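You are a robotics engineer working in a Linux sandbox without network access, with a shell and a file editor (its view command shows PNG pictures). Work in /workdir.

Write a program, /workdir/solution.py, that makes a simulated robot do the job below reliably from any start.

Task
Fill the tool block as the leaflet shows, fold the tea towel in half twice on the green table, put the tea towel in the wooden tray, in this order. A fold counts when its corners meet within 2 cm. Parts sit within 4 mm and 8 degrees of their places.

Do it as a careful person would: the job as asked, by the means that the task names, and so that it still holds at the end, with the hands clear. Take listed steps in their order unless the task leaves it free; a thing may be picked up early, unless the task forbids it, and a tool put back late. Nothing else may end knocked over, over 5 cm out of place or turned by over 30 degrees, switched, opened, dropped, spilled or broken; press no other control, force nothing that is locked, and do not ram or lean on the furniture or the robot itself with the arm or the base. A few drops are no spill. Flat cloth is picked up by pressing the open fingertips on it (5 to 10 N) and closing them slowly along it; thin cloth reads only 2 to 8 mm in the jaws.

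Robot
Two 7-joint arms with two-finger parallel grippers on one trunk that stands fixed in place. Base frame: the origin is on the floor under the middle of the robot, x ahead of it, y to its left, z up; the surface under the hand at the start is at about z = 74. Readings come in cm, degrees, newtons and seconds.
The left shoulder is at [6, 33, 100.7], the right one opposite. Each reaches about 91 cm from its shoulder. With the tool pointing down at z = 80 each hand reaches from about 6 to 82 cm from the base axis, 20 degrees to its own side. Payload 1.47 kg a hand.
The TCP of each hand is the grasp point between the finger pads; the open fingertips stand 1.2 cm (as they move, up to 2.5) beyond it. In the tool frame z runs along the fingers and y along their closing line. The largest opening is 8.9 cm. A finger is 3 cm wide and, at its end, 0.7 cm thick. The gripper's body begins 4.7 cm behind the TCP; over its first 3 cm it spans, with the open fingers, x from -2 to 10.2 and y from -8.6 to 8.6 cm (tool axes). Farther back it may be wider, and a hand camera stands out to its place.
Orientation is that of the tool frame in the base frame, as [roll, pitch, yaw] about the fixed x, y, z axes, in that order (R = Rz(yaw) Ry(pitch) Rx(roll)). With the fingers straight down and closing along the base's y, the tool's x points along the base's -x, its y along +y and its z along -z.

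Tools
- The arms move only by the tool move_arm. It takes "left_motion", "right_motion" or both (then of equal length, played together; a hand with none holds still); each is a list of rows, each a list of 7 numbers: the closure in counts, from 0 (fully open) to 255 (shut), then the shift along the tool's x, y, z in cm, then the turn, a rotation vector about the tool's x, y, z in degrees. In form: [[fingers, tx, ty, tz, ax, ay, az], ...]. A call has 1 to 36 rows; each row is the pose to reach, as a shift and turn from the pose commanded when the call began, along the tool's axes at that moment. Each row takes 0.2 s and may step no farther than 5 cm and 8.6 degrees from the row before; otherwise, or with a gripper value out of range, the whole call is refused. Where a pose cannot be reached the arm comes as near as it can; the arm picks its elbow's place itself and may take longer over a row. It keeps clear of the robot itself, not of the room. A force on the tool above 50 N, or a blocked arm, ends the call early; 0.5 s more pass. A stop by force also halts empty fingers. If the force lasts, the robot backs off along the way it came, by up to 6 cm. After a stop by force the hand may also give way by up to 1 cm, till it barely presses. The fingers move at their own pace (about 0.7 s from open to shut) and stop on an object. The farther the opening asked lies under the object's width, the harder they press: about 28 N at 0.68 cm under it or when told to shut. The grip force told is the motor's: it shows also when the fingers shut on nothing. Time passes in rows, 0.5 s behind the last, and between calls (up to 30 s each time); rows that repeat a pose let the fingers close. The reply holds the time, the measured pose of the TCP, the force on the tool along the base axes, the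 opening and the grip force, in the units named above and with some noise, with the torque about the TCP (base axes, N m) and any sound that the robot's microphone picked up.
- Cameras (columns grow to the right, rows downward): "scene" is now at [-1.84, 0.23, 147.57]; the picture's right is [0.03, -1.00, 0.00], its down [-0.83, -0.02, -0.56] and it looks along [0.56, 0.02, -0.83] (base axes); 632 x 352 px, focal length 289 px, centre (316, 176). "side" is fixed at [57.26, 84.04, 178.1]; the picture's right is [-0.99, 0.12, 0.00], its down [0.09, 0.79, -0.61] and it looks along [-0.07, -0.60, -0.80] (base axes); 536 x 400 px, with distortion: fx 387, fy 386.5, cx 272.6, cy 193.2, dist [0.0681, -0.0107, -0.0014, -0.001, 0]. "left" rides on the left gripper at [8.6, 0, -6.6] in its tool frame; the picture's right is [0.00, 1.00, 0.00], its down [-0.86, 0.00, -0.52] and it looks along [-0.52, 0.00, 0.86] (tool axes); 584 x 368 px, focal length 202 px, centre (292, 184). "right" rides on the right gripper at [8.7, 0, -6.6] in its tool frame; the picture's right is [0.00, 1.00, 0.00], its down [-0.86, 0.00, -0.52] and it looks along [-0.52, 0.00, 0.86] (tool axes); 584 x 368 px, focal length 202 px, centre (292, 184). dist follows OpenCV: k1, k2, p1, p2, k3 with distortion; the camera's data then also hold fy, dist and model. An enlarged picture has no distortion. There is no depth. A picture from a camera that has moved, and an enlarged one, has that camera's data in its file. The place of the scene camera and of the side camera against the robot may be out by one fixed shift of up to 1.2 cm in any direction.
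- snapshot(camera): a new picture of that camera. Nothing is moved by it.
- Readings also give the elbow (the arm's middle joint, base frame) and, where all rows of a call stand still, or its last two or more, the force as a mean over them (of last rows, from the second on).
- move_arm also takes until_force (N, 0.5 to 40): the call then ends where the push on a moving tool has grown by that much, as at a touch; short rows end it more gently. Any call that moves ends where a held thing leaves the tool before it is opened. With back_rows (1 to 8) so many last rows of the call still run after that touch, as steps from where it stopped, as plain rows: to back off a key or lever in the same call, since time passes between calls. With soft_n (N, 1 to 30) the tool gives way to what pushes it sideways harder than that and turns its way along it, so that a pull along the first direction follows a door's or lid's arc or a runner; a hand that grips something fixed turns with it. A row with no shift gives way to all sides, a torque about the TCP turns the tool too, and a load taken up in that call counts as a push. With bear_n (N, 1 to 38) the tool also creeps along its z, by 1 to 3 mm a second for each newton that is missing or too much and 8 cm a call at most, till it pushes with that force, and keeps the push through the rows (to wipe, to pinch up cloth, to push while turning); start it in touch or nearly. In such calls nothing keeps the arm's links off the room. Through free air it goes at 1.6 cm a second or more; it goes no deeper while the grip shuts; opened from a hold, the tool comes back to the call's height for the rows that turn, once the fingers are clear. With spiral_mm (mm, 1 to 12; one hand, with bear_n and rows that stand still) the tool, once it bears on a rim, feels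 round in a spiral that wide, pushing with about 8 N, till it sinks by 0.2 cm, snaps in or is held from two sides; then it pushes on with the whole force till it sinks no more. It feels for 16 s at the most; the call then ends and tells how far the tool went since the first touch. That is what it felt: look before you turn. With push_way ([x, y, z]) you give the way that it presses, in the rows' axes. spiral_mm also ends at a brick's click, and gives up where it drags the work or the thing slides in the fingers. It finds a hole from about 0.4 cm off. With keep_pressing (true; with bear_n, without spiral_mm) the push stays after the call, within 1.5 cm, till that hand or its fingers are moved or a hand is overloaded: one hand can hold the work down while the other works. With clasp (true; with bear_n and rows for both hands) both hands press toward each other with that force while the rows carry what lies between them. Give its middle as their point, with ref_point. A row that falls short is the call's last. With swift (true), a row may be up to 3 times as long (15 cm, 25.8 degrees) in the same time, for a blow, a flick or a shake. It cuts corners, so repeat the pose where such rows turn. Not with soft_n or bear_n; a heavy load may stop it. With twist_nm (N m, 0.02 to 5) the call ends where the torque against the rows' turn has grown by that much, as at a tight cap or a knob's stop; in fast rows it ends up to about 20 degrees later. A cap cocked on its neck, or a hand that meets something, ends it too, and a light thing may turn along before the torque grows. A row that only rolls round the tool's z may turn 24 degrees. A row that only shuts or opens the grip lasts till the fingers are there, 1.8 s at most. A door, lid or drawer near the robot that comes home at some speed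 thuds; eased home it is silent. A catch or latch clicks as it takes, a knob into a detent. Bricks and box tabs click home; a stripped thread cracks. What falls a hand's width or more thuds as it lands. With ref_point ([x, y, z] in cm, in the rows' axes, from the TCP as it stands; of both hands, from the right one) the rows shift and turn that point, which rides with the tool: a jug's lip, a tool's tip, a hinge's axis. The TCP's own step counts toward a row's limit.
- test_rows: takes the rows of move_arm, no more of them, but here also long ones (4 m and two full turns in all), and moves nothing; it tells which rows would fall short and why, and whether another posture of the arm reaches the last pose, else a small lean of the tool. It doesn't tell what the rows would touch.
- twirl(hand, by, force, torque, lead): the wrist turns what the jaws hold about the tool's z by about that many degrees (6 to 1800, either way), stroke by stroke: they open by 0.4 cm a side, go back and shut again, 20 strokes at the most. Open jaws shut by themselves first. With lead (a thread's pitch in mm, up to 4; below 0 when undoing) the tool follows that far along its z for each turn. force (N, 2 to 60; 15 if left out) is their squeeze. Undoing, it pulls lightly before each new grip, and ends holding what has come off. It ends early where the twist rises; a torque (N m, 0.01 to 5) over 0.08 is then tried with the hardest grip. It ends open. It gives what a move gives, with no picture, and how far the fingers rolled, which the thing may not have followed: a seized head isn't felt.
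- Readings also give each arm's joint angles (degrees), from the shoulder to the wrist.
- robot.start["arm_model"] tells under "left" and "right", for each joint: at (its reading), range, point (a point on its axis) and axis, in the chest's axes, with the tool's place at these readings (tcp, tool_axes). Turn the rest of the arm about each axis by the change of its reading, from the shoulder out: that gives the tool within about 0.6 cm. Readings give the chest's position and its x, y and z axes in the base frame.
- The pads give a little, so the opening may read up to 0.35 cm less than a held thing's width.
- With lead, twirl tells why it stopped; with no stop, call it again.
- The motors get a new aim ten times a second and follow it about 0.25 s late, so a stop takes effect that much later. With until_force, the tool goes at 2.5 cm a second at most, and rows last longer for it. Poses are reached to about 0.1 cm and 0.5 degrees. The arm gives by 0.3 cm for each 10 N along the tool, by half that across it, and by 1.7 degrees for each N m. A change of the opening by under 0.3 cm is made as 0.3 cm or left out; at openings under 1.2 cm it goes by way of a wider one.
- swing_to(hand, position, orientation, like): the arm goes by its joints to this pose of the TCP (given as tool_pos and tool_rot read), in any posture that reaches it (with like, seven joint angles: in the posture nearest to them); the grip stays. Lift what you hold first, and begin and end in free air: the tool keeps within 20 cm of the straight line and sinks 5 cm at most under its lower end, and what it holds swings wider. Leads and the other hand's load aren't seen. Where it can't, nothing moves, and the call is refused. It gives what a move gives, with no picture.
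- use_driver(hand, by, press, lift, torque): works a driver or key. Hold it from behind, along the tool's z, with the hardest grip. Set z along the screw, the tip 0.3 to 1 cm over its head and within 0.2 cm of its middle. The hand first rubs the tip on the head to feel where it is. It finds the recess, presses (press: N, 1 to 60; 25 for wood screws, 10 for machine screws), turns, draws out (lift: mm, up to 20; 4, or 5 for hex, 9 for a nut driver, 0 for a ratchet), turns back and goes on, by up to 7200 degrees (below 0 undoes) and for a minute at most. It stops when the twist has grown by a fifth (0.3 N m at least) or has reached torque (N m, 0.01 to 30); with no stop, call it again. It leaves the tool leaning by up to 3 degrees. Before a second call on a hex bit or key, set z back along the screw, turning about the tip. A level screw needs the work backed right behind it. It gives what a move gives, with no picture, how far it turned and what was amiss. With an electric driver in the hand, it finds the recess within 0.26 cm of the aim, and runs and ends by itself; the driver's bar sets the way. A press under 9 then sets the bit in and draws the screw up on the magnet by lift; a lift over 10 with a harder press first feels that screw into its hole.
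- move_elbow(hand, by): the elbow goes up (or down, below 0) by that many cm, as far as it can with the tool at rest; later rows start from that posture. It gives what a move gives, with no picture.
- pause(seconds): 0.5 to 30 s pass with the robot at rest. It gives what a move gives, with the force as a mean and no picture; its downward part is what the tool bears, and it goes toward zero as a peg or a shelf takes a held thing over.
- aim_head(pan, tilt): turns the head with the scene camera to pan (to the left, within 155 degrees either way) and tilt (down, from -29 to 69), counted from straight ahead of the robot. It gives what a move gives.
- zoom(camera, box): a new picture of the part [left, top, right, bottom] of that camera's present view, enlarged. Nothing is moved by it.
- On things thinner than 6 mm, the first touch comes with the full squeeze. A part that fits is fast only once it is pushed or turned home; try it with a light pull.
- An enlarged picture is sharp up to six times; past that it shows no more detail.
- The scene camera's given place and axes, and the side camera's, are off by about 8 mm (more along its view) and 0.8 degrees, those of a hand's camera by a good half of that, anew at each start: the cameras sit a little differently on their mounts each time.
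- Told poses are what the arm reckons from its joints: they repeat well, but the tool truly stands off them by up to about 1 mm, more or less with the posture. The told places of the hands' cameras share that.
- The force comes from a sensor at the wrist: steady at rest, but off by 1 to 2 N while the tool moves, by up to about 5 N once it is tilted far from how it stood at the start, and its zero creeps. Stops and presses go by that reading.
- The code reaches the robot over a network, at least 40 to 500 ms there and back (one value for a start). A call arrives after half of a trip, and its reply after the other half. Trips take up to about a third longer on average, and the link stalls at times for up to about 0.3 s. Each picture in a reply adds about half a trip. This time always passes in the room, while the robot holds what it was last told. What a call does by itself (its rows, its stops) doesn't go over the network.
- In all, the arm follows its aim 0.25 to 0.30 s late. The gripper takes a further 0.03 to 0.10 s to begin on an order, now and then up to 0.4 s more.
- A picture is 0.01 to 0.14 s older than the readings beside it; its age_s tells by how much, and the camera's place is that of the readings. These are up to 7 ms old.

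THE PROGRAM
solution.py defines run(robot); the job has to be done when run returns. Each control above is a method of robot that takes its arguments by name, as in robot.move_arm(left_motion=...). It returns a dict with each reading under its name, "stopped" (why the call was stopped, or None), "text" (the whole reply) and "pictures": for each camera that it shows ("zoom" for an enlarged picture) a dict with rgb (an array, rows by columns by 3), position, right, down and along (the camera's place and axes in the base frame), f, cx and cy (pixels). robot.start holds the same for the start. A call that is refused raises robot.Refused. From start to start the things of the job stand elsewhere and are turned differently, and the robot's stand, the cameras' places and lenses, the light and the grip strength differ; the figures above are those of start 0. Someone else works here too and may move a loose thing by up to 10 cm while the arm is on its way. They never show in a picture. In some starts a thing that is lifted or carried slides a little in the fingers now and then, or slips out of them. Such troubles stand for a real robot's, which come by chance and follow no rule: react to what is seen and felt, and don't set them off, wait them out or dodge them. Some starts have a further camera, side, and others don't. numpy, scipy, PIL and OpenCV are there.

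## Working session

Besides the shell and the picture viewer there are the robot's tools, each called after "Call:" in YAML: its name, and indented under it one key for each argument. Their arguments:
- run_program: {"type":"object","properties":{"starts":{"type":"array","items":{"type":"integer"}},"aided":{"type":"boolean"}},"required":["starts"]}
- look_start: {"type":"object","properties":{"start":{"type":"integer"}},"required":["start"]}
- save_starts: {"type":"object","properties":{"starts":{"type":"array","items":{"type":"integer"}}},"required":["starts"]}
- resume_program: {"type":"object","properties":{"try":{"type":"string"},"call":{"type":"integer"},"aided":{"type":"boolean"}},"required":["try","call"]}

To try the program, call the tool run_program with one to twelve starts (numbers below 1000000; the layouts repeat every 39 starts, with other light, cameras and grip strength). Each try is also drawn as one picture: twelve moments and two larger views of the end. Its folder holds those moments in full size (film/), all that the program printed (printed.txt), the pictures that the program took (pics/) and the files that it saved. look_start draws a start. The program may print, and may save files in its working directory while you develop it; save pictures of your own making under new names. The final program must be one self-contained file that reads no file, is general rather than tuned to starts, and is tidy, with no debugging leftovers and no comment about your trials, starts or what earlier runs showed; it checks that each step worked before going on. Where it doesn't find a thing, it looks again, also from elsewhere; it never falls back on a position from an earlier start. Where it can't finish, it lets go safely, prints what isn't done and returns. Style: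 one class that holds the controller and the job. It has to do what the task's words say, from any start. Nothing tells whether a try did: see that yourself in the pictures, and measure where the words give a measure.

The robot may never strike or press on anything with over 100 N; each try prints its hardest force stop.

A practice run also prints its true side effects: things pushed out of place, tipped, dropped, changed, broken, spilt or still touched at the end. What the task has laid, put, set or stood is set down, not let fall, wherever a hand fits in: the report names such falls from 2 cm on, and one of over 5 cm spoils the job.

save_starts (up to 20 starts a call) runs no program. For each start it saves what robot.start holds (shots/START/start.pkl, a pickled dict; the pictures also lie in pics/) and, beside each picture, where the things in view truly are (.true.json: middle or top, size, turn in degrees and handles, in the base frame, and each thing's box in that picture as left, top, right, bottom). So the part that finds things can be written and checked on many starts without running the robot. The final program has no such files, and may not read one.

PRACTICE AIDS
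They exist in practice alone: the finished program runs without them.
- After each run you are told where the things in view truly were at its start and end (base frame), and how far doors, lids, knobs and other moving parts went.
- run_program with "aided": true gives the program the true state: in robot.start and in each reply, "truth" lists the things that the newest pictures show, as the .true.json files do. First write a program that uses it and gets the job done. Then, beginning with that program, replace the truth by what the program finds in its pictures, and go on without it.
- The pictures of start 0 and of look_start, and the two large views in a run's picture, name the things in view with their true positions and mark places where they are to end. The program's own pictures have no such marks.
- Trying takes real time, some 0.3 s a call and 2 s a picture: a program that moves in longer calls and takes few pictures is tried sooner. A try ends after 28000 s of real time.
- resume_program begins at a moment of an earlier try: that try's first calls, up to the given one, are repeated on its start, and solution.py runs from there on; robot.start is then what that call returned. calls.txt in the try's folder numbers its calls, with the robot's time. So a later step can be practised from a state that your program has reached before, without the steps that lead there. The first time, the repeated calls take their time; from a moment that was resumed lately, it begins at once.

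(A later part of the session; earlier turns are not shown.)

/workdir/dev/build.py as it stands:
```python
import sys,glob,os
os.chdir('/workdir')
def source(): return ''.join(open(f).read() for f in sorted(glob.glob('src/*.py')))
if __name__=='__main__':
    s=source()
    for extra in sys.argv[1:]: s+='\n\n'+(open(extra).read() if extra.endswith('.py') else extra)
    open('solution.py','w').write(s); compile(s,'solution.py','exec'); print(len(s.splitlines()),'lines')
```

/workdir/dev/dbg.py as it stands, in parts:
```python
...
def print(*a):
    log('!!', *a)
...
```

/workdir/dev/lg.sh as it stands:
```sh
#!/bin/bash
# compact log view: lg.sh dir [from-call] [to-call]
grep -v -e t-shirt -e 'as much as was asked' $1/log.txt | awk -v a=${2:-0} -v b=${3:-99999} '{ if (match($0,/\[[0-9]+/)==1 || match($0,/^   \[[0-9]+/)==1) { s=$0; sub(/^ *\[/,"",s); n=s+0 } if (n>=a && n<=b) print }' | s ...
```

```bash
cd /workdir && sed -n 471,922p src/e_job.py
```

```text
                        or next(self.takings("left", load.colour, foot, axis, onward), None) is None):
                    continue
                for axes in turns:
                    home = pose_for(load, foot, axes)
                    way = [shifted(home, 3 * Z), home, shifted(home, kind.hover * Z)]
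                    if hand_clearance(way, load.width + 1.5, bodies) > 0.6:
                        yield way

    def takings(self, hand, colour, foot, axis, ways):
        """Grasps of a part, roomiest first, each with the poses that go on through one of ways(load)."""
        bodies, shoulder = self.obstacles(hand, [colour, "other arm"])[1:], self.arms[hand].points[0]
        grasps, onward = [], {}
        for yaw, lean in grasp_angles(colour, axis, heading(foot - shoulder)):
            pose = grasp_pose(colour, foot, axis, yaw, lean)
            if norm(pose[0] - 24.7 * pose[1][:, 2] - shoulder) < 72:
                grasps.append((yaw, lean, pose, load_of(colour, pose, foot, axis)))
        for spare, needed in ((1.9, 0.7), (1.3, 0.3), (0.8, 0.0)):
            for yaw, lean, pose, load in grasps:
                hover, hold = shifted(pose, KIND[colour].hover * Z), (lean, *load.axis.round(1))
                if onward.get(hold) == [] or hand_clearance([hover, pose], load.width + spare, bodies) < needed:
                    continue
                if hold not in onward:
                    onward[hold] = list(islice(ways(load), 3))
                for way in onward[hold]:
                    yield Record(hand=hand, colour=colour, yaw=yaw, lean=lean, opening=load.width + spare, load=load,
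                                 poses=[hover, pose, shifted(pose, LIFT * Z)], way=way)

    def plan(self, colour, aside=False):
        """A way to take the part and seat it, or else to set it aside; after failures, another one."""
        foot, axis = self.where(colour)
        hands = sorted(HANDS, key=lambda hand: norm(foot - self.arms[hand].points[0]) - 12 * (hand == "left"))
        skip = 3 * (self.failures[colour] // 3 % 3)
        for hand in hands if aside else ["left"]:
            bodies = self.obstacles(hand, [colour, "other arm"])
            ways = partial(self.ways_aside, hand, origin=foot) if aside else self.ways_to_hole
            for plan in islice(self.takings(hand, colour, foot, axis, ways), skip, 60):
                if not self.can_follow(hand, plan.poses + plan.way, [colour]):
                    continue
                for route in islice(free_routes(plan.poses[-1], plan.way[0], plan.load.width, bodies, plan.load), 2):
                    if self.can_follow(hand, plan.poses + route + plan.way, [colour]):
                        plan.poses, plan.aside = plan.poses + route + plan.way, aside
                        return plan
        return None

    def next_plan(self):
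        """The plan for the next part, or for one that stands in its way."""
        known = [colour for colour in self.loose_parts() if colour not in self.missing()]
        due = [colour for colour in known if colour in TOOLS or self.seated >= TOOLS.keys()]
        due.sort(key=lambda colour: norm(self.where(colour)[0] - self.seat("yellow")) + 100 * (self.failures[colour] // 2))
        near = [colour for colour in known if colour not in due
                and any(norm(self.where(colour)[0] - self.where(other)[0]) < 12 for other in due)]
        for aside, colours in ((False, due), (True, due + near)):
            for colour in colours:
                plan = self.plan(colour, aside)
                if plan:
                    return plan
        for colour in due:
            self.failures[colour] += 1
            self.lose(colour, self.where(colour)[0])
        raise RuntimeError("no part that is due can be taken" if due else "no part that is due is in sight")

    # -------------------------------------------------------------------------- filling the block

    def make_room(self, hand, poses):
        """Parks the other hand if it is anywhere near these poses."""
        other = self.pose(OTHER[hand])[0]
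        if min(norm((pose[0] - other)[:2]) for pose in dense([self.pose(hand), *poses], 5, 180)) < 42:
            self.park(OTHER[hand])

    def rise(self, hand):
        """Lifts a hand that is down at the table straight up."""
        if self.pose(hand)[0][2] < TABLE + 5:
            self.move(hand, [shifted(self.pose(hand), 4 * Z)], 1.0, until_force=8)

    def pick(self, plan):
        """Takes the part and lifts it; where it turns out to lie otherwise, it leaves it for a new plan."""
        hand, colour, kind = plan.hand, plan.colour, KIND[plan.colour]
        planned_axis = self.where(colour)[1]
        self.make_room(hand, plan.poses)
        self.rise(hand)
        self.set_opening(hand, min(plan.opening, self.opening[hand]))
        self.travel(hand, plan.poses[0], plan.poses[1:])
        self.set_opening(hand, plan.opening)
        if not self.note_parts(self.picture(hand), colour):
            if colour in self.seen:
                self.lose(colour, plan.poses[1][0])
            raise RuntimeError(f"the {NAMES[colour]} isn't where it was seen")
        foot, axis = self.where(colour)
        yaw = plan.yaw + (wrap(heading(axis) - heading(planned_axis)) if axis[2] < 0.7 else 0)
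        grasp = grasp_pose(colour, foot, axis, yaw, plan.lean)
        hover = shifted(grasp, kind.hover * Z)
        if (norm(grasp[0] - plan.poses[1][0]) > 1.5 or axis @ planned_axis < 0.99
                or hand_clearance([hover, grasp], plan.opening, self.obstacles(hand, [colour])[1:]) < 0):
            return
        self.go(hand, [hover])
        self.go(hand, [shifted(grasp, 0.6 * Z * (kind is TOOL))], 0.5, until_force=4)
        if kind is TOOL:
            self.move(hand, [shifted(grasp, -0.9 * Z)], 0.15, until_force=4)
            self.move(hand, [shifted(self.pose(hand), kind.gap * Z)])
        self.set_opening(hand, plan.load.width + 0.4)
        self.set_opening(hand, 0.0)
        if abs(self.width(hand) - plan.load.width) > 0.35:
            self.set_opening(hand, plan.opening)
            self.lose(colour, foot)
            raise RuntimeError(f"the fingers didn't close on the {NAMES[colour]}")
        del self.seen[colour]
        self.load[hand] = Record(**vars(load_of(colour, self.pose(hand), foot, axis)),
                                 gripped=self.width(hand), hangs=False, aside=plan.aside, tries=0)
        self.go(hand, [shifted(self.pose(hand), LIFT * Z)], 1.0)
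        self.measure_load(self.picture(hand), hand)

    def measure_load(self, pic, hand):
        """Looks whether the part sits in the fingers as it was taken, and notes where it has slid to."""
        (position, axes), load = self.pose(hand), self.load[hand]
        foot, axis = position + axes @ load.foot, axes @ load.axis
        clouds = [part_points(colour, self.seat(colour), Z) for colour in self.seated]
        pic = covered(pic, [c[(c - pic.origin) @ pic.axes[2] < (foot - pic.origin) @ pic.axes[2]] for c in clouds], 0.4)
        near, _, near_share = fit_part(pic, load.colour, foot, axis, axes, (0.15, 0.05, 0.15, 0.01), (0.15, 0.08))
        far, _, far_share = max((fit_part(pic, load.colour, foot - slide * axis, axis, axes, (0.4, 0.1, 0.5, 0.01))
                                 for slide in (0, 0.7, 1.3)), key=lambda fit: fit[2])
        if far_share > max(0.48, near_share + 0.2):
            load.foot = load.foot + (far - foot) @ axes
        elif near_share > 0.28 and norm(near - foot) < 0.35:
            load.foot = load.foot + (near - foot) @ axes * (0.8 if load.colour in TOOLS else 0.4)

    def watch_block(self, hand):
        before = self.where("block")
        self.note_block(self.picture(hand), hand)
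        if np.ptp([place(pose, box_corners(BLOCK_SIZE)) for pose in (before, self.where("block"))], axis=0).max() > 1.2:
            raise RuntimeError("the block has been moved")

    def insert(self, hand, way):
        """Carries the load over its hole, aims it by sight, sets it in and lets go."""
        load = self.load[hand]
        colour, kind = load.colour, KIND[load.colour]
        aside = heading(way[1][1] @ Y) - 90 - self.where("block")[2]
        self.make_room(hand, way)
        self.travel(hand, way[0], way[1:], partial(self.watch_block, hand))
        self.offered.add(colour)
        for look in range(4):
            pic = self.picture(hand)
            if not look:
                self.measure_load(pic, hand)
            if not self.note_block(pic, hand) and not look:
                self.lose("block", self.where("block")[:3])
                self.back_off(hand)
                raise RuntimeError("the block isn't in sight")
            home = pose_for(load, self.seat(colour), hand_axes(self.where("block")[2] + aside, load.lean))
            above = shifted(home, (kind.hole_depth + 0.7) * Z)
            miss = above[0] - self.pose(hand)[0]
            if norm(miss[:2]) > 2:
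                return
            if self.move(hand, [shifted(above, max(-miss[2], 0) * Z), above], 1.0, until_force=5) or norm(miss) < 0.25:
                break
        if not self.set_in(hand, home):
            load.tries += 1
            self.move(hand, [shifted(above, 3 * Z)], 0.5, until_force=15)
            raise RuntimeError(f"the {NAMES[colour]} didn't go into its hole")
        self.let_go(hand, load.width + kind.release)
        self.seated.add(colour)
        self.move(hand, [shifted(self.pose(hand), -6 * home[1][:, 2])], 1.5)

    def set_in(self, hand, home):
        """Lowers the load into its hole, feeling round for it on the rim; tells whether it stands on the hole's floor."""
        def height():
            return self.pose(hand)[0][2] - home[0][2]

        rim = KIND[self.load[hand].colour].hole_depth
        push = {"bear_n": 8, "push_way": (-Z @ self.pose(hand)[1]).tolist()}
        for _ in range(3):
            if not self.move(hand, [shifted(self.pose(hand), -(height() + 0.7) * Z)], 0.3, until_force=5):
                return False
            if height() < 0.6:
                return True
            before = height()
            self.send({hand: [self.pose(hand)] * 8}, **push)
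            if height() > rim - 0.35:
                self.send({hand: [self.pose(hand)] * 3}, spiral_mm=6, **push)
            if height() > before - 0.15:
                break
        return height() < 0.9

    def let_go(self, hand, opening):
        self.load[hand] = None
        self.set_opening(hand, opening)

    def set_aside(self, hand, way):
        self.make_room(hand, way)
        self.travel(hand, way[0], way[1:])
        self.measure_load(self.picture(hand), hand)
        self.set_down(hand, 4.5)

    def set_down(self, hand, depth):
        """Lowers the load till it touches, by so much at most, lets go and lifts the hand."""
        load = self.load[hand]
        self.move(hand, [shifted(self.pose(hand), -depth * Z)], 0.3, until_force=4)
        position, axes = self.pose(hand)
        self.let_go(hand, load.width + 1.5)
        self.remember(load.colour, (position + axes @ load.foot, axes @ load.axis), 40, True)
        self.go(hand, [shifted((position, axes), KIND[load.colour].hover * Z)], 1.5)

    def deliver(self, hand):
        """Seats the load; where that can't be done from this grasp, sets it down for another."""
        def feasible(ways):
            return next((way for way in islice(ways, 12) if self.can_follow(hand, way)), None)

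        load, (position, axes) = self.load[hand], self.pose(hand)
        foot = position + axes @ load.foot
        if load.hangs and foot[2] < TABLE + 3:
            self.set_down(hand, 3.5)
            return
        way = None if load.aside or load.hangs or load.tries > 1 else feasible(self.ways_to_hole(load))
        if way:
            self.insert(hand, way)
            return
        way = feasible(self.ways_aside(hand, load, foot))
        if way is None:
            load.tries = 0
            raise RuntimeError(f"there is no free spot for the {NAMES[load.colour]}")
        self.set_aside(hand, way)

    def block_is_full(self):
        """Looks over the block; a part that doesn't show in its hole but on the table is due again."""
        x, y, yaw = self.where("block")[:3]
        pic = self.look_from("left", x - 4, y, 27, wrap(yaw - 90, 180))
        self.note_block(pic, "left")
        doubtful = {colour for colour in KIND if not shows_part(pic, colour, self.seat(colour), Z)}
        self.seated -= doubtful
        self.note_parts(pic)
        self.seated |= doubtful - self.seen.keys()
        return not self.loose_parts()

    def fill_block(self):
        setbacks = 0
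        for _ in range(150):
            hand, colour = next((hand for hand in HANDS if self.load[hand]), None), None
            try:
                if not hand or "block" in self.missing():
                    self.survey()
                if "block" in self.missing():
                    raise RuntimeError("the block isn't in sight")
                if hand and self.load[hand]:
                    colour = self.load[hand].colour
                    self.deliver(hand)
                elif self.loose_parts():
                    plan = self.next_plan()
                    colour = plan.colour
                    self.pick(plan)
                elif self.block_is_full():
                    return
            except self.troubles as trouble:
                print(f"Trying again: {trouble}.")
                self.failures[colour] += 1
                self.unfound = set()
                setbacks += 1
                if setbacks > 24:
                    break
        raise RuntimeError("the tool block isn't filled")

    # ------------------------------------------------------------------------------------ the towel

    def look_at_towel(self):
        """The corners of the towel, seen from above it; the tray is noted on the way."""
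        self.park("left")
        self.set_opening("right", 0.0)
        for shift in ((0, 0, 0), (0, 0, 5), (-4, -10, 8), (6, 10, 8)):
            x, y = self.where("towel")[:2]
            spot = np.array([max(x - 4, 33), np.clip(y, -30, 10), TABLE + 27]) + shift
            self.travel("right", (spot, hand_axes(0)))
            pic = self.picture("right")
            self.note_tray(pic)

            def allowed(points):
                return self.open_table(points, 0, ("block", "leaflet")) & self.before_leaflet(pic, points)

            self.remember("towel", *find_towel(pic, allowed), moved=True)
            corners = towel_corners(pic, allowed, 0.3)
            if corners is not None:
                return corners
        raise RuntimeError("the towel isn't in sight")

    def load_share(self, hand, edge, rest):
        """How the fingertips share the press: from -1 (all on the outer one) to 1 (all on the inner)."""
        force, torque = self.wrench(hand) - rest
        torque = 100 * torque - np.cross(self.pose(hand)[1][:, 2] * fingertip(PINCH.opening), force)
        return np.clip(torque @ np.cross(edge.inward, Z) / (max(force[2], 3) * PINCH.opening / 2), -1, 1)

    def wrench(self, hand):
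        return np.array([self.reading[f"{hand}_ft_force"], self.reading[f"{hand}_ft_torque"]])

    def pinch(self, edges, onward, corners, folds):
        """Pinches all layers of the towel at an edge for each hand, in postures that can go onward."""
        steps, press = dict.fromkeys(edges, PINCH.step[folds]), PINCH.press[folds]
        for hand, edge in edges.items():
            down = pinch_pose(edge, PINCH.opening, steps[hand])
            self.opening[hand] = PINCH.opening
            self.travel(hand, shifted(down, 8 * Z), [down, *onward[hand]])
        if not towel_lies_at(self.picture("right"), corners, 1.1 + 0.4 * folds):
            raise RuntimeError("the towel isn't where it was seen")
        rest, sunk = {hand: self.wrench(hand) for hand in edges}, {}
        for tries_left in (3, 2, 1, 0):
            down = {hand: pinch_pose(edge, PINCH.opening, steps[hand]) for hand, edge in edges.items()}
            self.glide({hand: [shifted(pose, 0.5 * Z)] for hand, pose in down.items()}, 2.0)
            self.send({hand: [self.pose(hand)] * 7 for hand in edges}, bear_n=press)
            sunk = {hand: self.pose(hand)[0] - pose[0] for hand, pose in down.items()}
            faults = {hand: self.load_share(hand, edge, rest[hand]) - 0.5 for hand, edge in edges.items()}
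            if not tries_left or not folds or max(map(abs, faults.values())) < 0.4:
                break
            steps = {hand: steps[hand] + 0.13 * faults[hand] for hand in edges}
        if max(abs(shift[2]) for shift in sunk.values()) > 0.7:
            raise RuntimeError("the fingertips don't rest on the towel")
        openings = np.r_[np.linspace(PINCH.opening, 0, 15)[1:], 0, 0]
        self.opening.update(dict.fromkeys(edges, openings))
        if self.send({hand: [shifted(pinch_pose(edge, opening, steps[hand]), sunk[hand]) for opening in openings]
                      for hand, edge in edges.items()}, bear_n=press):
            self.send({hand: [self.pose(hand)] * 3 for hand in edges})
        if min(map(self.width, edges)) < 0.1:
            raise RuntimeError("the fingers took no cloth")

    def draw(self, ways, step=1.5):
        """Moves the pinched towel, which has to stay in the fingers."""
        stopped = self.glide(ways, step)
        if stopped or min(map(self.width, ways)) < 0.1:
            raise RuntimeError(f"the towel didn't come along ({stopped or 'the fingers are empty'})")

    def release_cloth(self, hands, inward=None, drop=0.0):
        """Opens the fingers slowly, strokes the turned-up edge flat along inward, and lifts the hands."""
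        self.opening.update(dict.fromkeys(hands, np.linspace(1.5, PINCH.release, 5)))
        self.send({hand: [self.pose(hand)] * 5 for hand in hands})
        if inward is not None:
            bodies = self.obstacles("right", ["other arm"])[1:]
            for reach, tilt in ((7, 0), (7, 15), (7, 30), (6.3, 30), (5.5, 30), (4, 30)):
                ways = {hand: stroke_way(self.pose(hand), inward, reach, drop, tilt) for hand in hands}
                if all(hand_clearance(way, PINCH.release, bodies) > -0.3 for way in ways.values()):
                    break
            self.glide(ways, 0.7)
        self.glide({hand: [shifted(self.pose(hand), max(TABLE + 12 - self.pose(hand)[0][2], 1) * Z)] for hand in hands}, 3.0)

    def fold_lengthwise(self, corners):
        """Both hands draw the towel a little off the table's edge and lay its far edge on the near one."""
        near_right, far_right, far_left, near_left = corners
        leftward = unit(far_left + near_left - far_right - near_right)
        inward, half = np.cross(Z, leftward), TOWEL_SIZE / 2
        middle = (far_left + far_right) / 2 + inward * half[1]
        near = min(near_left[0], near_right[0])
        pull = max(2.0, 30 - near, self.where("near edge") + 3.5 - near)
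        edges, ways = {}, {}
        for hand in ("right", "left"):
            side = self.arms[hand].side
            line = middle + side * leftward * (half[0] - PINCH.inset)
            edge = edges[hand] = cloth_edge(side, line - inward * half[1], inward)
            start = edge.spot - inward * (pull + 0.5)
            end = line + inward * (half[1] - PINCH.bite - pull + PINCH.slack) - 0.5 * leftward
            ways[hand] = [tip_pose(start + 0.8 * Z, edge.axes), *fold_way(start, end, 10, 1.2, edge.axes)]
        self.pinch(edges, {hand: [*way, shifted(way[-1], 7 * inward)] for hand, way in ways.items()}, corners, 0)
        self.draw({hand: way[:1] for hand, way in ways.items()}, 1.0)
        self.draw({hand: way[1:] for hand, way in ways.items()})
        self.release_cloth(HANDS, inward, 0.3)
        self.remember("towel", np.r_[(middle + inward * (half[1] / 2 - pull))[:2], heading(leftward)], 1, True)

    def fold_across(self, corners):
        """The right hand lays the left end of the once folded towel on its right end.

        It lays it a little toward the near side, since the upper layers creep the other way when carried.
        """
        near_right, far_right, far_left, near_left = corners
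        inward = unit(near_right - near_left)
        away = np.cross(Z, inward)
        edge = cloth_edge(-1, near_left + PINCH.inset * away, inward)
        end = near_right + (PINCH.inset - 0.55) * away - (PINCH.bite - 0.3) * inward
        way = fold_way(edge.spot - 0.5 * inward, end, 15, 2.0, edge.axes)
        stroked = stroke_way(way[-1], inward, 7, 0.5, 0)[-1]
        self.pinch({"right": edge}, {"right": [*way, stroked, shifted(stroked, 8 * Z)]}, corners, 1)
        self.draw({"right": way})
        self.release_cloth(["right"], inward, 0.5)
        self.remember("towel", np.r_[(corners.mean(axis=0) + 10 * inward)[:2], heading(inward)], 1, True)

    def lay_in_tray(self, corners):
        """The right hand draws the folded towel by its closed edge into the tray, which it keeps in sight."""
        sides = np.roll(corners, -1, axis=0) - corners
        first = np.argmax((sides @ (X + Y) > 0) * np.linalg.norm(sides, axis=1))
        inward, point = np.cross(Z, unit(sides[first])), corners[first] + 0.47 * sides[first]
        depth = 2 * (corners.mean(axis=0) - point) @ inward
        edge = cloth_edge(-1, point + Z * TRAY_FLOOR * within_footprint(self.where("tray"), TRAY_SIZE, point), inward)
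        self.pinch({"right": edge}, {"right": tray_way(edge, depth, self.where("tray"))}, corners, 2)
        for stretch in (slice(0, 6), slice(6, 10), slice(10, None)):
            if stretch.start:
                self.note_tray(self.picture("right"))
            self.draw({"right": tray_way(edge, depth, self.where("tray"))[stretch]})
        self.release_cloth(["right"])
        self.remember("towel", self.where("tray"), 1, True)

    def put_towel_away(self):
        """Folds the towel twice and lays it in the tray, choosing each step by how the towel lies."""
        setbacks = 0
        for _ in range(12):
            try:
                corners = self.look_at_towel()
                if within_footprint(self.where("tray"), TRAY_SIZE, corners, 0.5).all():
                    return
                folds = folds_of(corners, 2.2 + 0.5 * setbacks)
                if folds is None:
                    raise RuntimeError("the towel lies askew")
                (self.fold_lengthwise, self.fold_across, self.lay_in_tray)[folds](corners)
            except self.troubles as trouble:
                print(f"Trying again: {trouble}.")
                setbacks += 1
                low = [hand for hand in HANDS if self.pose(hand)[0][2] < TABLE + 20]
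                if low:
                    self.release_cloth(low)
        raise RuntimeError("the tea towel isn't folded and in the tray")

    # ------------------------------------------------------------------------------- the whole job

    def look_round(self):
        for hand in HANDS:
            self.calibrate(hand)
        pictures = {hand: self.picture(hand, self.robot.start["pictures"][hand]) for hand in HANDS}
        for hand, pic in pictures.items():
            self.note_furniture(pic, hand)
        for pic in pictures.values():
            self.note_parts(pic)
        self.survey(4)

    def put_loads_down(self):
        """Sets down what the hands still hold, on a free spot if there is a way to one."""
        for hand in HANDS:
            try:
                if self.load[hand]:
                    self.load[hand].aside = True
                    self.deliver(hand)
            except self.troubles as trouble:
                print(f"Setting it down where it is: {trouble}.")
                if self.load[hand]:
                    self.set_down(hand, self.pose(hand)[0][2] - TABLE)

    def run(self):
        steps = [("looking over the table", self.look_round), ("filling the tool block", self.fill_block),
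                 ("folding the tea towel and laying it in the tray", self.put_towel_away)]
        try:
            while steps:
                steps[0][1]()
                steps.pop(0)
            print("The job is done.")
        except self.troubles as trouble:
            print(f"Giving up: {trouble}. Not done: {'; '.join(name for name, _ in steps)}.")
            try:
                self.put_loads_down()
                for hand in HANDS:
                    self.park(hand)
            except self.troubles as last:
                print(f"The hands stay where they are: {last}.")
```

```bash
cd /workdir && export OMP_NUM_THREADS=1 OPENBLAS_NUM_THREADS=1 && cp -r src /tmp/src_c8a && python dev/build.py dev/dbg.py && python -c "
for n in (18,31,7,20,37): print(n, [n+39*k for k in range(300,303)])"
```

```text
2106 lines
18 [11718, 11757, 11796]
31 [11731, 11770, 11809]
7 [11707, 11746, 11785]
20 [11720, 11759, 11798]
37 [11737, 11776, 11815]
```

Call:
run_program:
  starts: [11718,11731,11707,11720]
  aided: true

```text
start 11718: the program ran to its end; ended at 517 s after 275 calls; force stops 0; side effects: none; picture: runs/035_start11718/film.png
truly, at the start (base frame, cm): tool block middle [57.6, 38.9, 76.0], turned -99.0 degrees; little spade middle [35.2, 33.2, 74.7], turned -176.0 degrees; little rake middle [25.5, 33.4, 74.7], turned -174.0 degrees; little tamper middle [40.1, 42.6, 74.7], turned 179.0 degrees; little brush middle [30.2, 32.5, 74.7], turned 178.0 degrees; little dibber middle [44.7, 34.2, 74.7], turned 178.0 degrees; gravel vial middle [57.4, 13.6, 77.0], turned 126.0 degrees; sand vial middle [74.5, -0.3, 77.0], turned 2.0 degrees; charcoal vial middle [63.3, 0.2, 77.0], turned 176.0 degrees; chalk vial middle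 [57.2, 22.3, 77.0], turned -65.0 degrees; bark vial middle [57.3, -1.9, 77.0], turned 106.0 degrees; tea towel middle [37.5, 0.0, 74.1], its own corners [[21.9, -19.8, 74.1], [49.4, -20.7, 76.0], [52.5, 18.9, 74.1], [24.4, 20.3, 74.1]], 100% lying open; green table top [61.5, 5.0, 74.0], turned 90.0 degrees; wooden tray top [52.7, -34.6, 74.5], turned 62.0 degrees; tool block leaflet middle [77.0, 28.2, 87.3], turned -89.0 degrees
truly, at the end (base frame, cm): tool block middle [57.6, 38.9, 76.0], turned -99.0 degrees; little spade middle [61.7, 47.8, 82.4], turned 80.0 degrees; little rake middle [61.0, 43.2, 81.9], turned 81.0 degrees; little tamper middle [60.2, 38.6, 81.9], turned 80.0 degrees; little brush middle [59.4, 33.9, 82.2], turned 81.0 degrees; little dibber middle [58.6, 29.2, 82.3], turned 80.0 degrees; gravel vial middle [57.5, 48.5, 79.4], turned 137.0 degrees; sand vial middle [56.7, 43.9, 79.4], turned -21.0 degrees; charcoal vial middle [55.9, 39.1, 79.4], turned -164.0 degrees; chalk vial middle [55.1, 34.6, 79.4], turned -85.0 degrees; bark vial middle [54.4, 29.9, 79.4], turned 132.0 degrees; tea towel middle [54.4, -35.7, 75.2], its own corners [[49.9, -25.0, 74.6], [50.6, -25.2, 74.7], [49.7, -24.3, 74.7], [50.3, -26.0, 75.7]], 28% lying open; green table top [61.5, 5.0, 74.0], turned 90.0 degrees; wooden tray top [52.7, -34.6, 74.5], turned 62.0 degrees; wooden tray middle [52.7, -34.6, 75.4], turned -118.0 degrees; folded yellow t-shirt middle [46.5, 81.8, 77.1], turned -89.0 degrees

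start 11731: the program ran to its end; ended at 597 s after 283 calls; force stops 0; side effects: none; picture: runs/035_start11731/film.png
truly, at the start (base frame, cm): tool block middle [56.7, 27.6, 76.0], turned -86.0 degrees; little spade middle [36.3, 23.6, 74.7], turned -178.0 degrees; little rake middle [25.8, 26.4, 74.7], turned 170.0 degrees; little tamper middle [41.8, 18.1, 74.7], turned 173.0 degrees; little brush middle [31.5, 24.3, 74.7], turned 175.0 degrees; little dibber middle [46.9, 26.0, 74.7], turned 179.0 degrees; gravel vial middle [61.7, -0.4, 77.0], turned -83.0 degrees; sand vial middle [56.6, -10.2, 77.0], turned 167.0 degrees; charcoal vial middle [57.9, -15.8, 77.0], turned 168.0 degrees; chalk vial middle [75.0, -10.1, 77.0], turned -41.0 degrees; bark vial middle [67.8, -5.2, 77.0], turned -10.0 degrees; tea towel middle [38.1, -13.9, 74.1], its own corners [[24.5, -35.2, 74.1], [52.5, -33.8, 74.1], [51.1, 6.5, 74.1], [23.0, 5.1, 74.1]], 100% lying open; green table top [61.5, -10.0, 74.0], turned 90.0 degrees; wooden tray top [49.6, -47.1, 74.5], turned 90.0 degrees; tool block leaflet middle [77.8, 25.1, 87.3], turned -98.0 degrees
truly, at the end (base frame, cm): tool block middle [56.8, 27.6, 76.0], turned -86.0 degrees; little spade middle [58.7, 37.2, 82.4], turned 94.0 degrees; little rake middle [59.0, 32.5, 81.9], turned 94.0 degrees; little tamper middle [59.3, 27.8, 81.9], turned 93.0 degrees; little brush middle [59.7, 23.1, 82.2], turned 94.0 degrees; little dibber middle [60.0, 18.4, 82.3], turned 94.0 degrees; gravel vial middle [54.4, 36.9, 79.4], turned -49.0 degrees; sand vial middle [54.7, 32.2, 79.4], turned -149.0 degrees; charcoal vial middle [55.0, 27.5, 79.4], turned -145.0 degrees; chalk vial middle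 [55.3, 22.8, 79.4], turned -5.0 degrees; bark vial middle [55.7, 18.1, 79.4], turned 27.0 degrees; tea towel middle [50.9, -46.5, 75.1], its own corners [[41.1, -39.5, 74.6], [41.8, -39.8, 74.8], [40.5, -40.5, 74.8], [43.0, -39.9, 75.7]], 27% lying open; green table top [61.5, -10.0, 74.0], turned 90.0 degrees; wooden tray top [49.6, -47.1, 74.5], turned 90.0 degrees; wooden tray middle [49.6, -47.1, 75.4], turned -90.0 degrees; folded yellow t-shirt middle [46.5, 66.8, 77.1], turned -89.0 degrees

start 11707: the program ran to its end; ended at 443 s after 255 calls; force stops 0; side effects: none; picture: runs/035_start11707/film.png
truly, at the start (base frame, cm): tool block middle [56.3, 49.5, 76.0], turned -86.0 degrees; little spade middle [35.4, 37.5, 74.7], turned 174.0 degrees; little rake middle [25.7, 35.6, 74.7], turned -172.0 degrees; little tamper middle [40.4, 38.9, 74.7], turned -174.0 degrees; little brush middle [30.6, 37.1, 74.7], turned -180.0 degrees; little dibber middle [45.2, 42.4, 74.7], turned -174.0 degrees; gravel vial middle [41.7, 25.2, 77.0], turned 176.0 degrees; sand vial middle [64.5, 14.2, 77.0], turned 98.0 degrees; charcoal vial middle [63.8, 2.6, 77.0], turned 99.0 degrees; chalk vial middle [63.7, 24.9, 77.0], turned -23.0 degrees; bark vial middle [32.3, 24.8, 77.0], turned 144.0 degrees; tea towel middle [40.9, 0.1, 74.1], its own corners [[26.1, -20.4, 74.1], [54.2, -20.5, 74.1], [55.0, 19.7, 74.1], [26.9, 19.9, 74.1]], 100% lying open; green table top [61.5, 5.0, 74.0], turned 90.0 degrees; wooden tray top [44.5, -36.8, 74.5], turned 63.0 degrees
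truly, at the end (base frame, cm): tool block middle [56.3, 49.5, 76.0], turned -86.0 degrees; little spade middle [58.2, 59.0, 82.4], turned 93.0 degrees; little rake middle [58.5, 54.4, 81.9], turned 93.0 degrees; little tamper middle [58.8, 49.7, 81.9], turned 94.0 degrees; little brush middle [59.1, 45.0, 82.2], turned 94.0 degrees; little dibber middle [59.5, 40.2, 82.3], turned 94.0 degrees; gravel vial middle [53.9, 58.8, 79.4], turned -167.0 degrees; sand vial middle [54.3, 54.0, 79.4], turned 120.0 degrees; charcoal vial middle [54.4, 49.4, 79.4], turned 131.0 degrees; chalk vial middle [54.8, 44.7, 79.4], turned -11.0 degrees; bark vial middle [55.2, 39.9, 79.4], turned 165.0 degrees; tea towel middle [40.9, 0.1, 74.1], its own corners [[26.1, -20.4, 74.1], [54.2, -20.5, 74.1], [55.0, 19.7, 74.1], [26.9, 19.9, 74.1]], 100% lying open; green table top [61.5, 5.0, 74.0], turned 90.0 degrees; wooden tray top [44.5, -36.8, 74.5], turned 63.0 degrees; wooden tray middle [44.5, -36.8, 75.4], turned -117.0 degrees; folded yellow t-shirt middle [46.5, 81.8, 77.1], turned -89.0 degrees

start 11720: the program ran to its end; ended at 939 s after 407 calls; force stops 0; side effects: none; picture: runs/035_start11720/film.png
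truly, at the start (base frame, cm): tool block middle [61.4, 24.6, 76.0], turned 84.0 degrees; little spade middle [41.0, 26.5, 74.7], turned -178.0 degrees; little rake middle [31.6, 33.0, 74.7], turned 178.0 degrees; little tamper middle [44.9, 27.8, 74.7], turned 179.0 degrees; little brush middle [36.5, 26.6, 74.7], turned 173.0 degrees; little dibber middle [49.4, 30.4, 74.7], turned -172.0 degrees; gravel vial middle [63.1, -22.4, 77.0], turned 131.0 degrees; sand vial middle [81.7, -12.6, 77.0], turned 106.0 degrees; charcoal vial middle [82.1, -3.5, 77.0], turned 7.0 degrees; chalk vial middle [72.7, -5.9, 77.0], turned -99.0 degrees; bark vial middle [64.4, 4.9, 77.0], turned 21.0 degrees; tea towel middle [43.7, -7.2, 74.1], its own corners [[29.6, -28.2, 74.1], [57.7, -27.4, 74.1], [57.1, 12.9, 74.1], [29.0, 12.1, 74.1]], 100% lying open; green table top [66.5, -5.0, 74.0], turned 90.0 degrees; wooden tray top [52.9, -44.5, 74.5], turned 73.0 degrees; wooden tray middle [52.9, -44.5, 75.4], turned -107.0 degrees; tool block leaflet middle [79.5, 29.3, 87.3], turned -88.0 degrees
truly, at the end (base frame, cm): tool block middle [61.5, 24.6, 76.0], turned 84.0 degrees; little spade middle [57.8, 15.5, 82.4], turned 84.0 degrees; little rake middle [58.4, 20.2, 81.9], turned 84.0 degrees; little tamper middle [58.9, 24.9, 81.9], turned 84.0 degrees; little brush middle [59.4, 29.5, 82.2], turned 84.0 degrees; little dibber middle [60.0, 34.3, 82.3], turned 83.0 degrees; gravel vial middle [62.3, 15.0, 79.4], turned 173.0 degrees; sand vial middle [62.8, 19.7, 79.4], turned 131.0 degrees; charcoal vial middle [63.4, 24.4, 79.4], turned 27.0 degrees; chalk vial middle [63.9, 29.1, 79.4], turned -76.0 degrees; bark vial middle [64.4, 33.8, 79.4], turned 41.0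 degrees; tea towel middle [54.5, -45.0, 75.2], its own corners [[46.9, -35.8, 74.6], [47.6, -36.7, 74.8], [45.6, -37.2, 74.6], [47.2, -36.9, 75.6]], 27% lying open; green table top [66.5, -5.0, 74.0], turned 90.0 degrees; wooden tray top [52.9, -44.5, 74.5], turned 73.0 degrees; wooden tray middle [52.9, -44.5, 75.4], turned -107.0 degrees; folded yellow t-shirt middle [51.5, 71.8, 77.1], turned -89.0 degrees
```

```bash
cd /workdir && for s in 11718 11731 11707 11720; do echo == $s; dev/lg.sh runs/035_start$s | grep -v -e hover -e ' load' -e 'let go' -e 'block True' -e '] pick' -e seated | cut -c1-220; done
```

```text
== 11718
[16] mounts [-.07 -.38 -.31 . -. .63] [.35 -.03 .03 .01 .03 .33] missing set()
[18] swing left [-1. 2. -1. . 1. -1. -1.]
[39] PUSH [-.03 .08 -2.75]
[97] block False [.08 .04 359.63 .07]
[201] PUSH [.05 -.02 -1.37]
[223] PUSH [-.02 . -1.4]
[226] look left [54. 39. 27. -9.] set()
[232] towel folds 0 sides [29. 40.3 28.3 39.9] err [-.5 .4 1. -.4 .2 .2 -. .1]
[238] pinch [1.0, 1.0] [.24, .28]
[239] drawn [8. -.7 7.7 -.7] 9.8
[247] towel folds 1 sides [14.6 41.1 14.5 40.] err [-1. .5 -.3 .2] miss [-1. 1.2 .] [-.4 -.1 .4]
[252] pinch [.26] [.73]
[259] towel folds 2 sides [14.6 21.3 15.3 20.7] miss [-1.1 .9 .] [-2.2 -.2 .] [-1.9 1.1 1.4] MAX 2.60 tray err [.2 .2 -.6] off [25.2 -13.]
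[264] pinch [.53] [.8]
[275] towel folds 2 sides [21.3 14.8 20.9 13.6] miss [.7 -.2 .1] [-.2 .7 .1] [.4 -1. 1.1] MAX 2.06 tray err [.2 . .4] off [-2. .2]
!! The job is done.
[275] END real 865 cpu 47
== 11731
[16] mounts [.08 .31 .08 -.02 .04 -.32] [.29 -.08 -.29 -.02 -. -.42] missing set()
[16] survey yellow err [-.26 -5.89 .05] yaw 173.0 tilt 90
[40] swing left [-1. 2. -. . 2. -2. -2.]
[123] PUSH [.04 .02 -2.58]
[156] block False [.05 .02 360.27 -.15]
[166] swing left [-2. -. 3. . -1. -. 1.]
[184] PUSH [-.03 . -.42]
[189] swing left [. 1. . . -. -1. .]
[207] PUSH [-.06 .04 -.06]
 [208] stopped: stopped in row 3 (left hand): it sank and bears again, or is held from two sides; the commanded pose is now the measured one
[208] SPIRAL time_s: 412.1 left_tool_pos: [54.23, 22.68, 81.89] left_tool_rot: [179.8, 30.4, -175.8] left_ft_force: [.0, .3, 1.0] left_mean force: [-1.01, .31, 4.01] left_ft_torque: [-.09, .05, -.05] left_wi
[230] look left [53. 28. 27. 4.] set()
[236] towel folds 0 sides [28.3 39.8 28.1 39.8] err [.1 .4 .3 .4 .3 -.2 .4 -.2]
[239] swing left [-. . . . . -. -.]
[244] pinch [1.0, 1.0] [.24, .27]
[245] drawn [5.7 .3 5.8 .2] 7.3
[253] towel folds 1 sides [14. 41. 14.4 39.8] err [.2 .4 -. -.2] miss [.1 .5 .8] [-.4 -.3 .4]
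[260] pinch [-.0, .8] [.71]
[267] towel folds 2 sides [14.3 21.3 14.3 20.5] miss [-.1 .5 .2] [-.9 -.5 .3] [-.7 .6 1.4] MAX 1.68 tray err [.4 -.1 -.1] off [12.9 -21.9]
[272] pinch [.59] [1.22]
[283] towel folds 2 sides [19.8 15.3 21.5 15.3] miss [.7 -.3 .2] [-.6 -1. .2] [1.9 -.4 1.1] MAX 2.72 tray err [.4 .1 -1.1] off [-1.3 -.6]
!! The job is done.
[283] END real 962 cpu 44
== 11707
[17] mounts [.56 -.12 .66 -.02 -.04 -.42] [.21 .02 .77 .01 -.02 -.22] missing set()
[17] survey grey err [.14 -.63 .] yaw 176.0 tilt 0
[19] swing left [-. 2. -1. -. 1. -1. -1.]
[96] block False [-. -.02 359.68 .04]
[143] PUSH [.03 .02 -1.39]
[176] SLID orange hand [-.07 -.05 .45] base [.07 -.05 -.45] tilt 0 exp 0 w 2.97 h 13
[184] PUSH [-.02 .02 -.05]
 [185] stopped: stopped in row 3 (left hand): it sank and bears again, or is held from two sides; the commanded pose is now the measured one
[185] SPIRAL time_s: 341.2 left_tool_pos: [54.19, 53.96, 82.69] left_tool_rot: [179.8, 1.1, -176.4] left_ft_force: [-.2, .5, 1.2] left_mean force: [-1.82, .05, 4.11] left_ft_torque: [.04, .05, .0] left_width
[218] block False [. -.04 359.71 -.05]
[222] block False [-.03 -.07 359.69 -.05]
[226] look left [52. 49. 27. 4.] set()
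[232] towel folds 1 sides [6.5 39.8 7.2 39.5] err [21.6 .4 20.8 -.4] miss [28.1 -.1 .] [28.1 -.2 .]
!! Trying again: the towel lies askew.
[234] towel folds 1 sides [6.5 39.8 7.5 39.5] err [21.6 .4 20.8 -.4] miss [28.1 -.1 .] [28.1 -.2 .]
!! Trying again: the towel lies askew.
[236] towel folds 1 sides [6.5 39.8 7.2 39.5] err [21.6 .4 20.8 -.4] miss [28.1 -.1 .] [28.1 -.2 .]
!! Trying again: the towel lies askew.
[238] towel folds 1 sides [6.5 39.8 7.5 39.5] err [21.6 .4 20.8 -.4] miss [28.1 -.1 .] [28.1 -.2 .]
!! Trying again: the towel lies askew.
[240] towel folds 1 sides [6.5 39.8 7.3 39.2] err [21.6 .4 20.8 -.6] miss [28.1 -.1 .] [28.1 -.2 .]
!! Trying again: the towel lies askew.
[242] towel folds 1 sides [6.5 39.8 7.2 39.5] err [21.6 .4 20.8 -.4] miss [28.1 -.1 .] [28.1 -.2 .]
!! Trying again: the towel lies askew.
[244] towel folds 1 sides [6.5 39.5 7.5 39.2] err [21.6 .4 20.8 -.6] miss [28.1 -.1 .] [28.1 -.2 .]
!! Trying again: the towel lies askew.
[246] towel folds 1 sides [6.5 39.5 7.5 39.5] err [21.6 .4 20.8 -.4] miss [28.1 -.1 .] [28.1 -.2 .]
!! Trying again: the towel lies askew.
[248] towel folds 1 sides [6.5 39.5 7.5 39.2] err [21.6 .4 20.8 -.6] miss [28.1 -.1 .] [28.1 -.2 .]
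!! Trying again: the towel lies askew.
[250] towel folds 1 sides [6.5 39.8 7.5 39.5] err [21.6 .4 20.8 -.4] miss [28.1 -.1 .] [28.1 -.2 .]
!! Trying again: the towel lies askew.
[252] towel folds 1 sides [6.5 39.8 7.2 39.5] err [21.6 .4 20.8 -.4] miss [28.1 -.1 .] [28.1 -.2 .]
!! Trying again: the towel lies askew.
[254] towel folds 1 sides [6.5 39.8 7.2 39.5] err [21.6 .4 20.8 -.4] miss [28.1 -.1 .] [28.1 -.2 .]
!! Trying again: the towel lies askew.
!! Giving up: the tea towel isn't folded and in the tray. Not done: folding the tea towel and laying it in the tray.
[255] END real 617 cpu 44
== 11720
[15] mounts [-.57 .23 -.54 . .05 .13] [.27 .09 .42 -.01 -.01 -.36] missing set()
[17] swing left [-1. 2. -1. . 2. -1. -1.]
[139] PUSH [.01 .05 -1.4]
[144] swing left [-3. -1. 4. -. -1. . 1.]
[176] PUSH [.06 -.01 -1.34]
[181] swing left [-17. -. 17. -. 1. . -1.]
!! Trying again: the left hand has no clear way.
[182] swing left [-17. -. 17. -. 1. . -1.]
!! Trying again: the left hand has no clear way.
!! Trying again: the sand vial isn't where it was seen.
[185] look right [77. -12. 21. 16.] {'orange'}
[188] refound orange [81.51 -12.67 74.] [. . 1.] err [-.19 -.07 .] yaw 106.0 tilt 0
[191] swing left [3. . -3. . -1. -. .]
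!! Trying again: the gravel vial isn't where it was seen.
[193] look left [78. -2. 21. -26.] {'grey'}
[196] refound grey [63.31 -22.28 74.] [. . 1.] err [.21 .12 .] yaw 131.0 tilt 0
[198] swing left [-3. . 4. -. -1. . 1.]
!! Trying again: the sand vial isn't where it was seen.
[201] look right [77. -12. 21. 16.] {'orange'}
[204] refound orange [81.36 -12.68 74.] [. . 1.] err [-.34 -.08 .] yaw 106.0 tilt 0
[229] block False [.14 -.07 -.16 -.06]
[239] swing left [-2. . 2. -. -. . .]
[271] PUSH [. .01 -1.39]
!! Trying again: the sand vial isn't where it was seen.
[277] look right [77. -12. 21. 16.] {'orange'}
[281] refound orange [81.49 -12.66 74.] [. . 1.] err [-.21 -.06 .] yaw 106.0 tilt 0
!! Trying again: the sand vial isn't where it was seen.
[284] look right [77. -13. 21. 16.] {'orange'}
[287] refound orange [81.5 -12.6 74.] [. . 1.] err [-.2 . .] yaw 106.0 tilt 0
!! Trying again: the sand vial isn't where it was seen.
[290] look right [77. -12. 21. 16.] {'orange'}
[293] refound orange [81.49 -12.62 74.] [. . 1.] err [-.21 -.02 .] yaw 106.0 tilt 0
!! Trying again: the sand vial isn't where it was seen.
[296] look right [77. -13. 21. 16.] {'orange'}
[299] refound orange [81.46 -12.64 74.] [. . 1.] err [-.24 -.04 .] yaw 106.0 tilt 0
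!! Trying again: the sand vial isn't where it was seen.
[303] look right [77. -13. 21. 16.] {'orange'}
[306] refound orange [81.48 -12.63 74.] [. . 1.] err [-.22 -.03 .] yaw 106.0 tilt 0
!! Trying again: the sand vial isn't where it was seen.
[309] look right [77. -13. 21. 16.] {'orange'}
[312] refound orange [81.5 -12.68 74.] [. . 1.] err [-.2 -.08 .] yaw 106.0 tilt 0
!! Trying again: the sand vial isn't where it was seen.
[315] look right [77. -13. 21. 16.] {'orange'}
[318] refound orange [81.54 -12.62 74.] [. . 1.] err [-.16 -.02 .] yaw 106.0 tilt 0
!! Trying again: the sand vial isn't where it was seen.
[322] look right [77. -13. 21. 16.] {'orange'}
[325] refound orange [81.48 -12.61 74.] [. . 1.] err [-.22 -.01 .] yaw 106.0 tilt 0
[358] look left [58. 25. 27. -6.] set()
[364] towel folds 0 sides [28. 39.5 27.8 39.5] err [.2 .4 .1 .4 -.4 -.3 -.1 -.4]
[370] pinch [1.0, 1.0] [.29, .29]
[371] drawn [1.3 -.2 .8 -.3] 2.7
[379] towel folds 1 sides [14.3 40.8 14.1 39.8] err [-.1 .1 -.3 -.4] miss [-.1 .5 .8] [-.4 -.2 .3]
[384] pinch [.31] [.77]
[391] towel folds 2 sides [14.3 21. 14.3 20.5] miss [. .4 .2] [-.9 -.6 .3] [-.7 .5 1.4] MAX 1.64 tray err [.4 -.2 .3] off [22.3 -19.9]
[396] pinch [.6] [1.03]
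[407] towel folds 2 sides [20.2 15. 21. 15.8] miss [.7 -.9 .2] [-1.3 -1.4 .] [.3 -1.1 1.] MAX 2.07 tray err [.2 -.2 .3] off [-1.7 .]
!! The job is done.
[407] END real 1424 cpu 112
```

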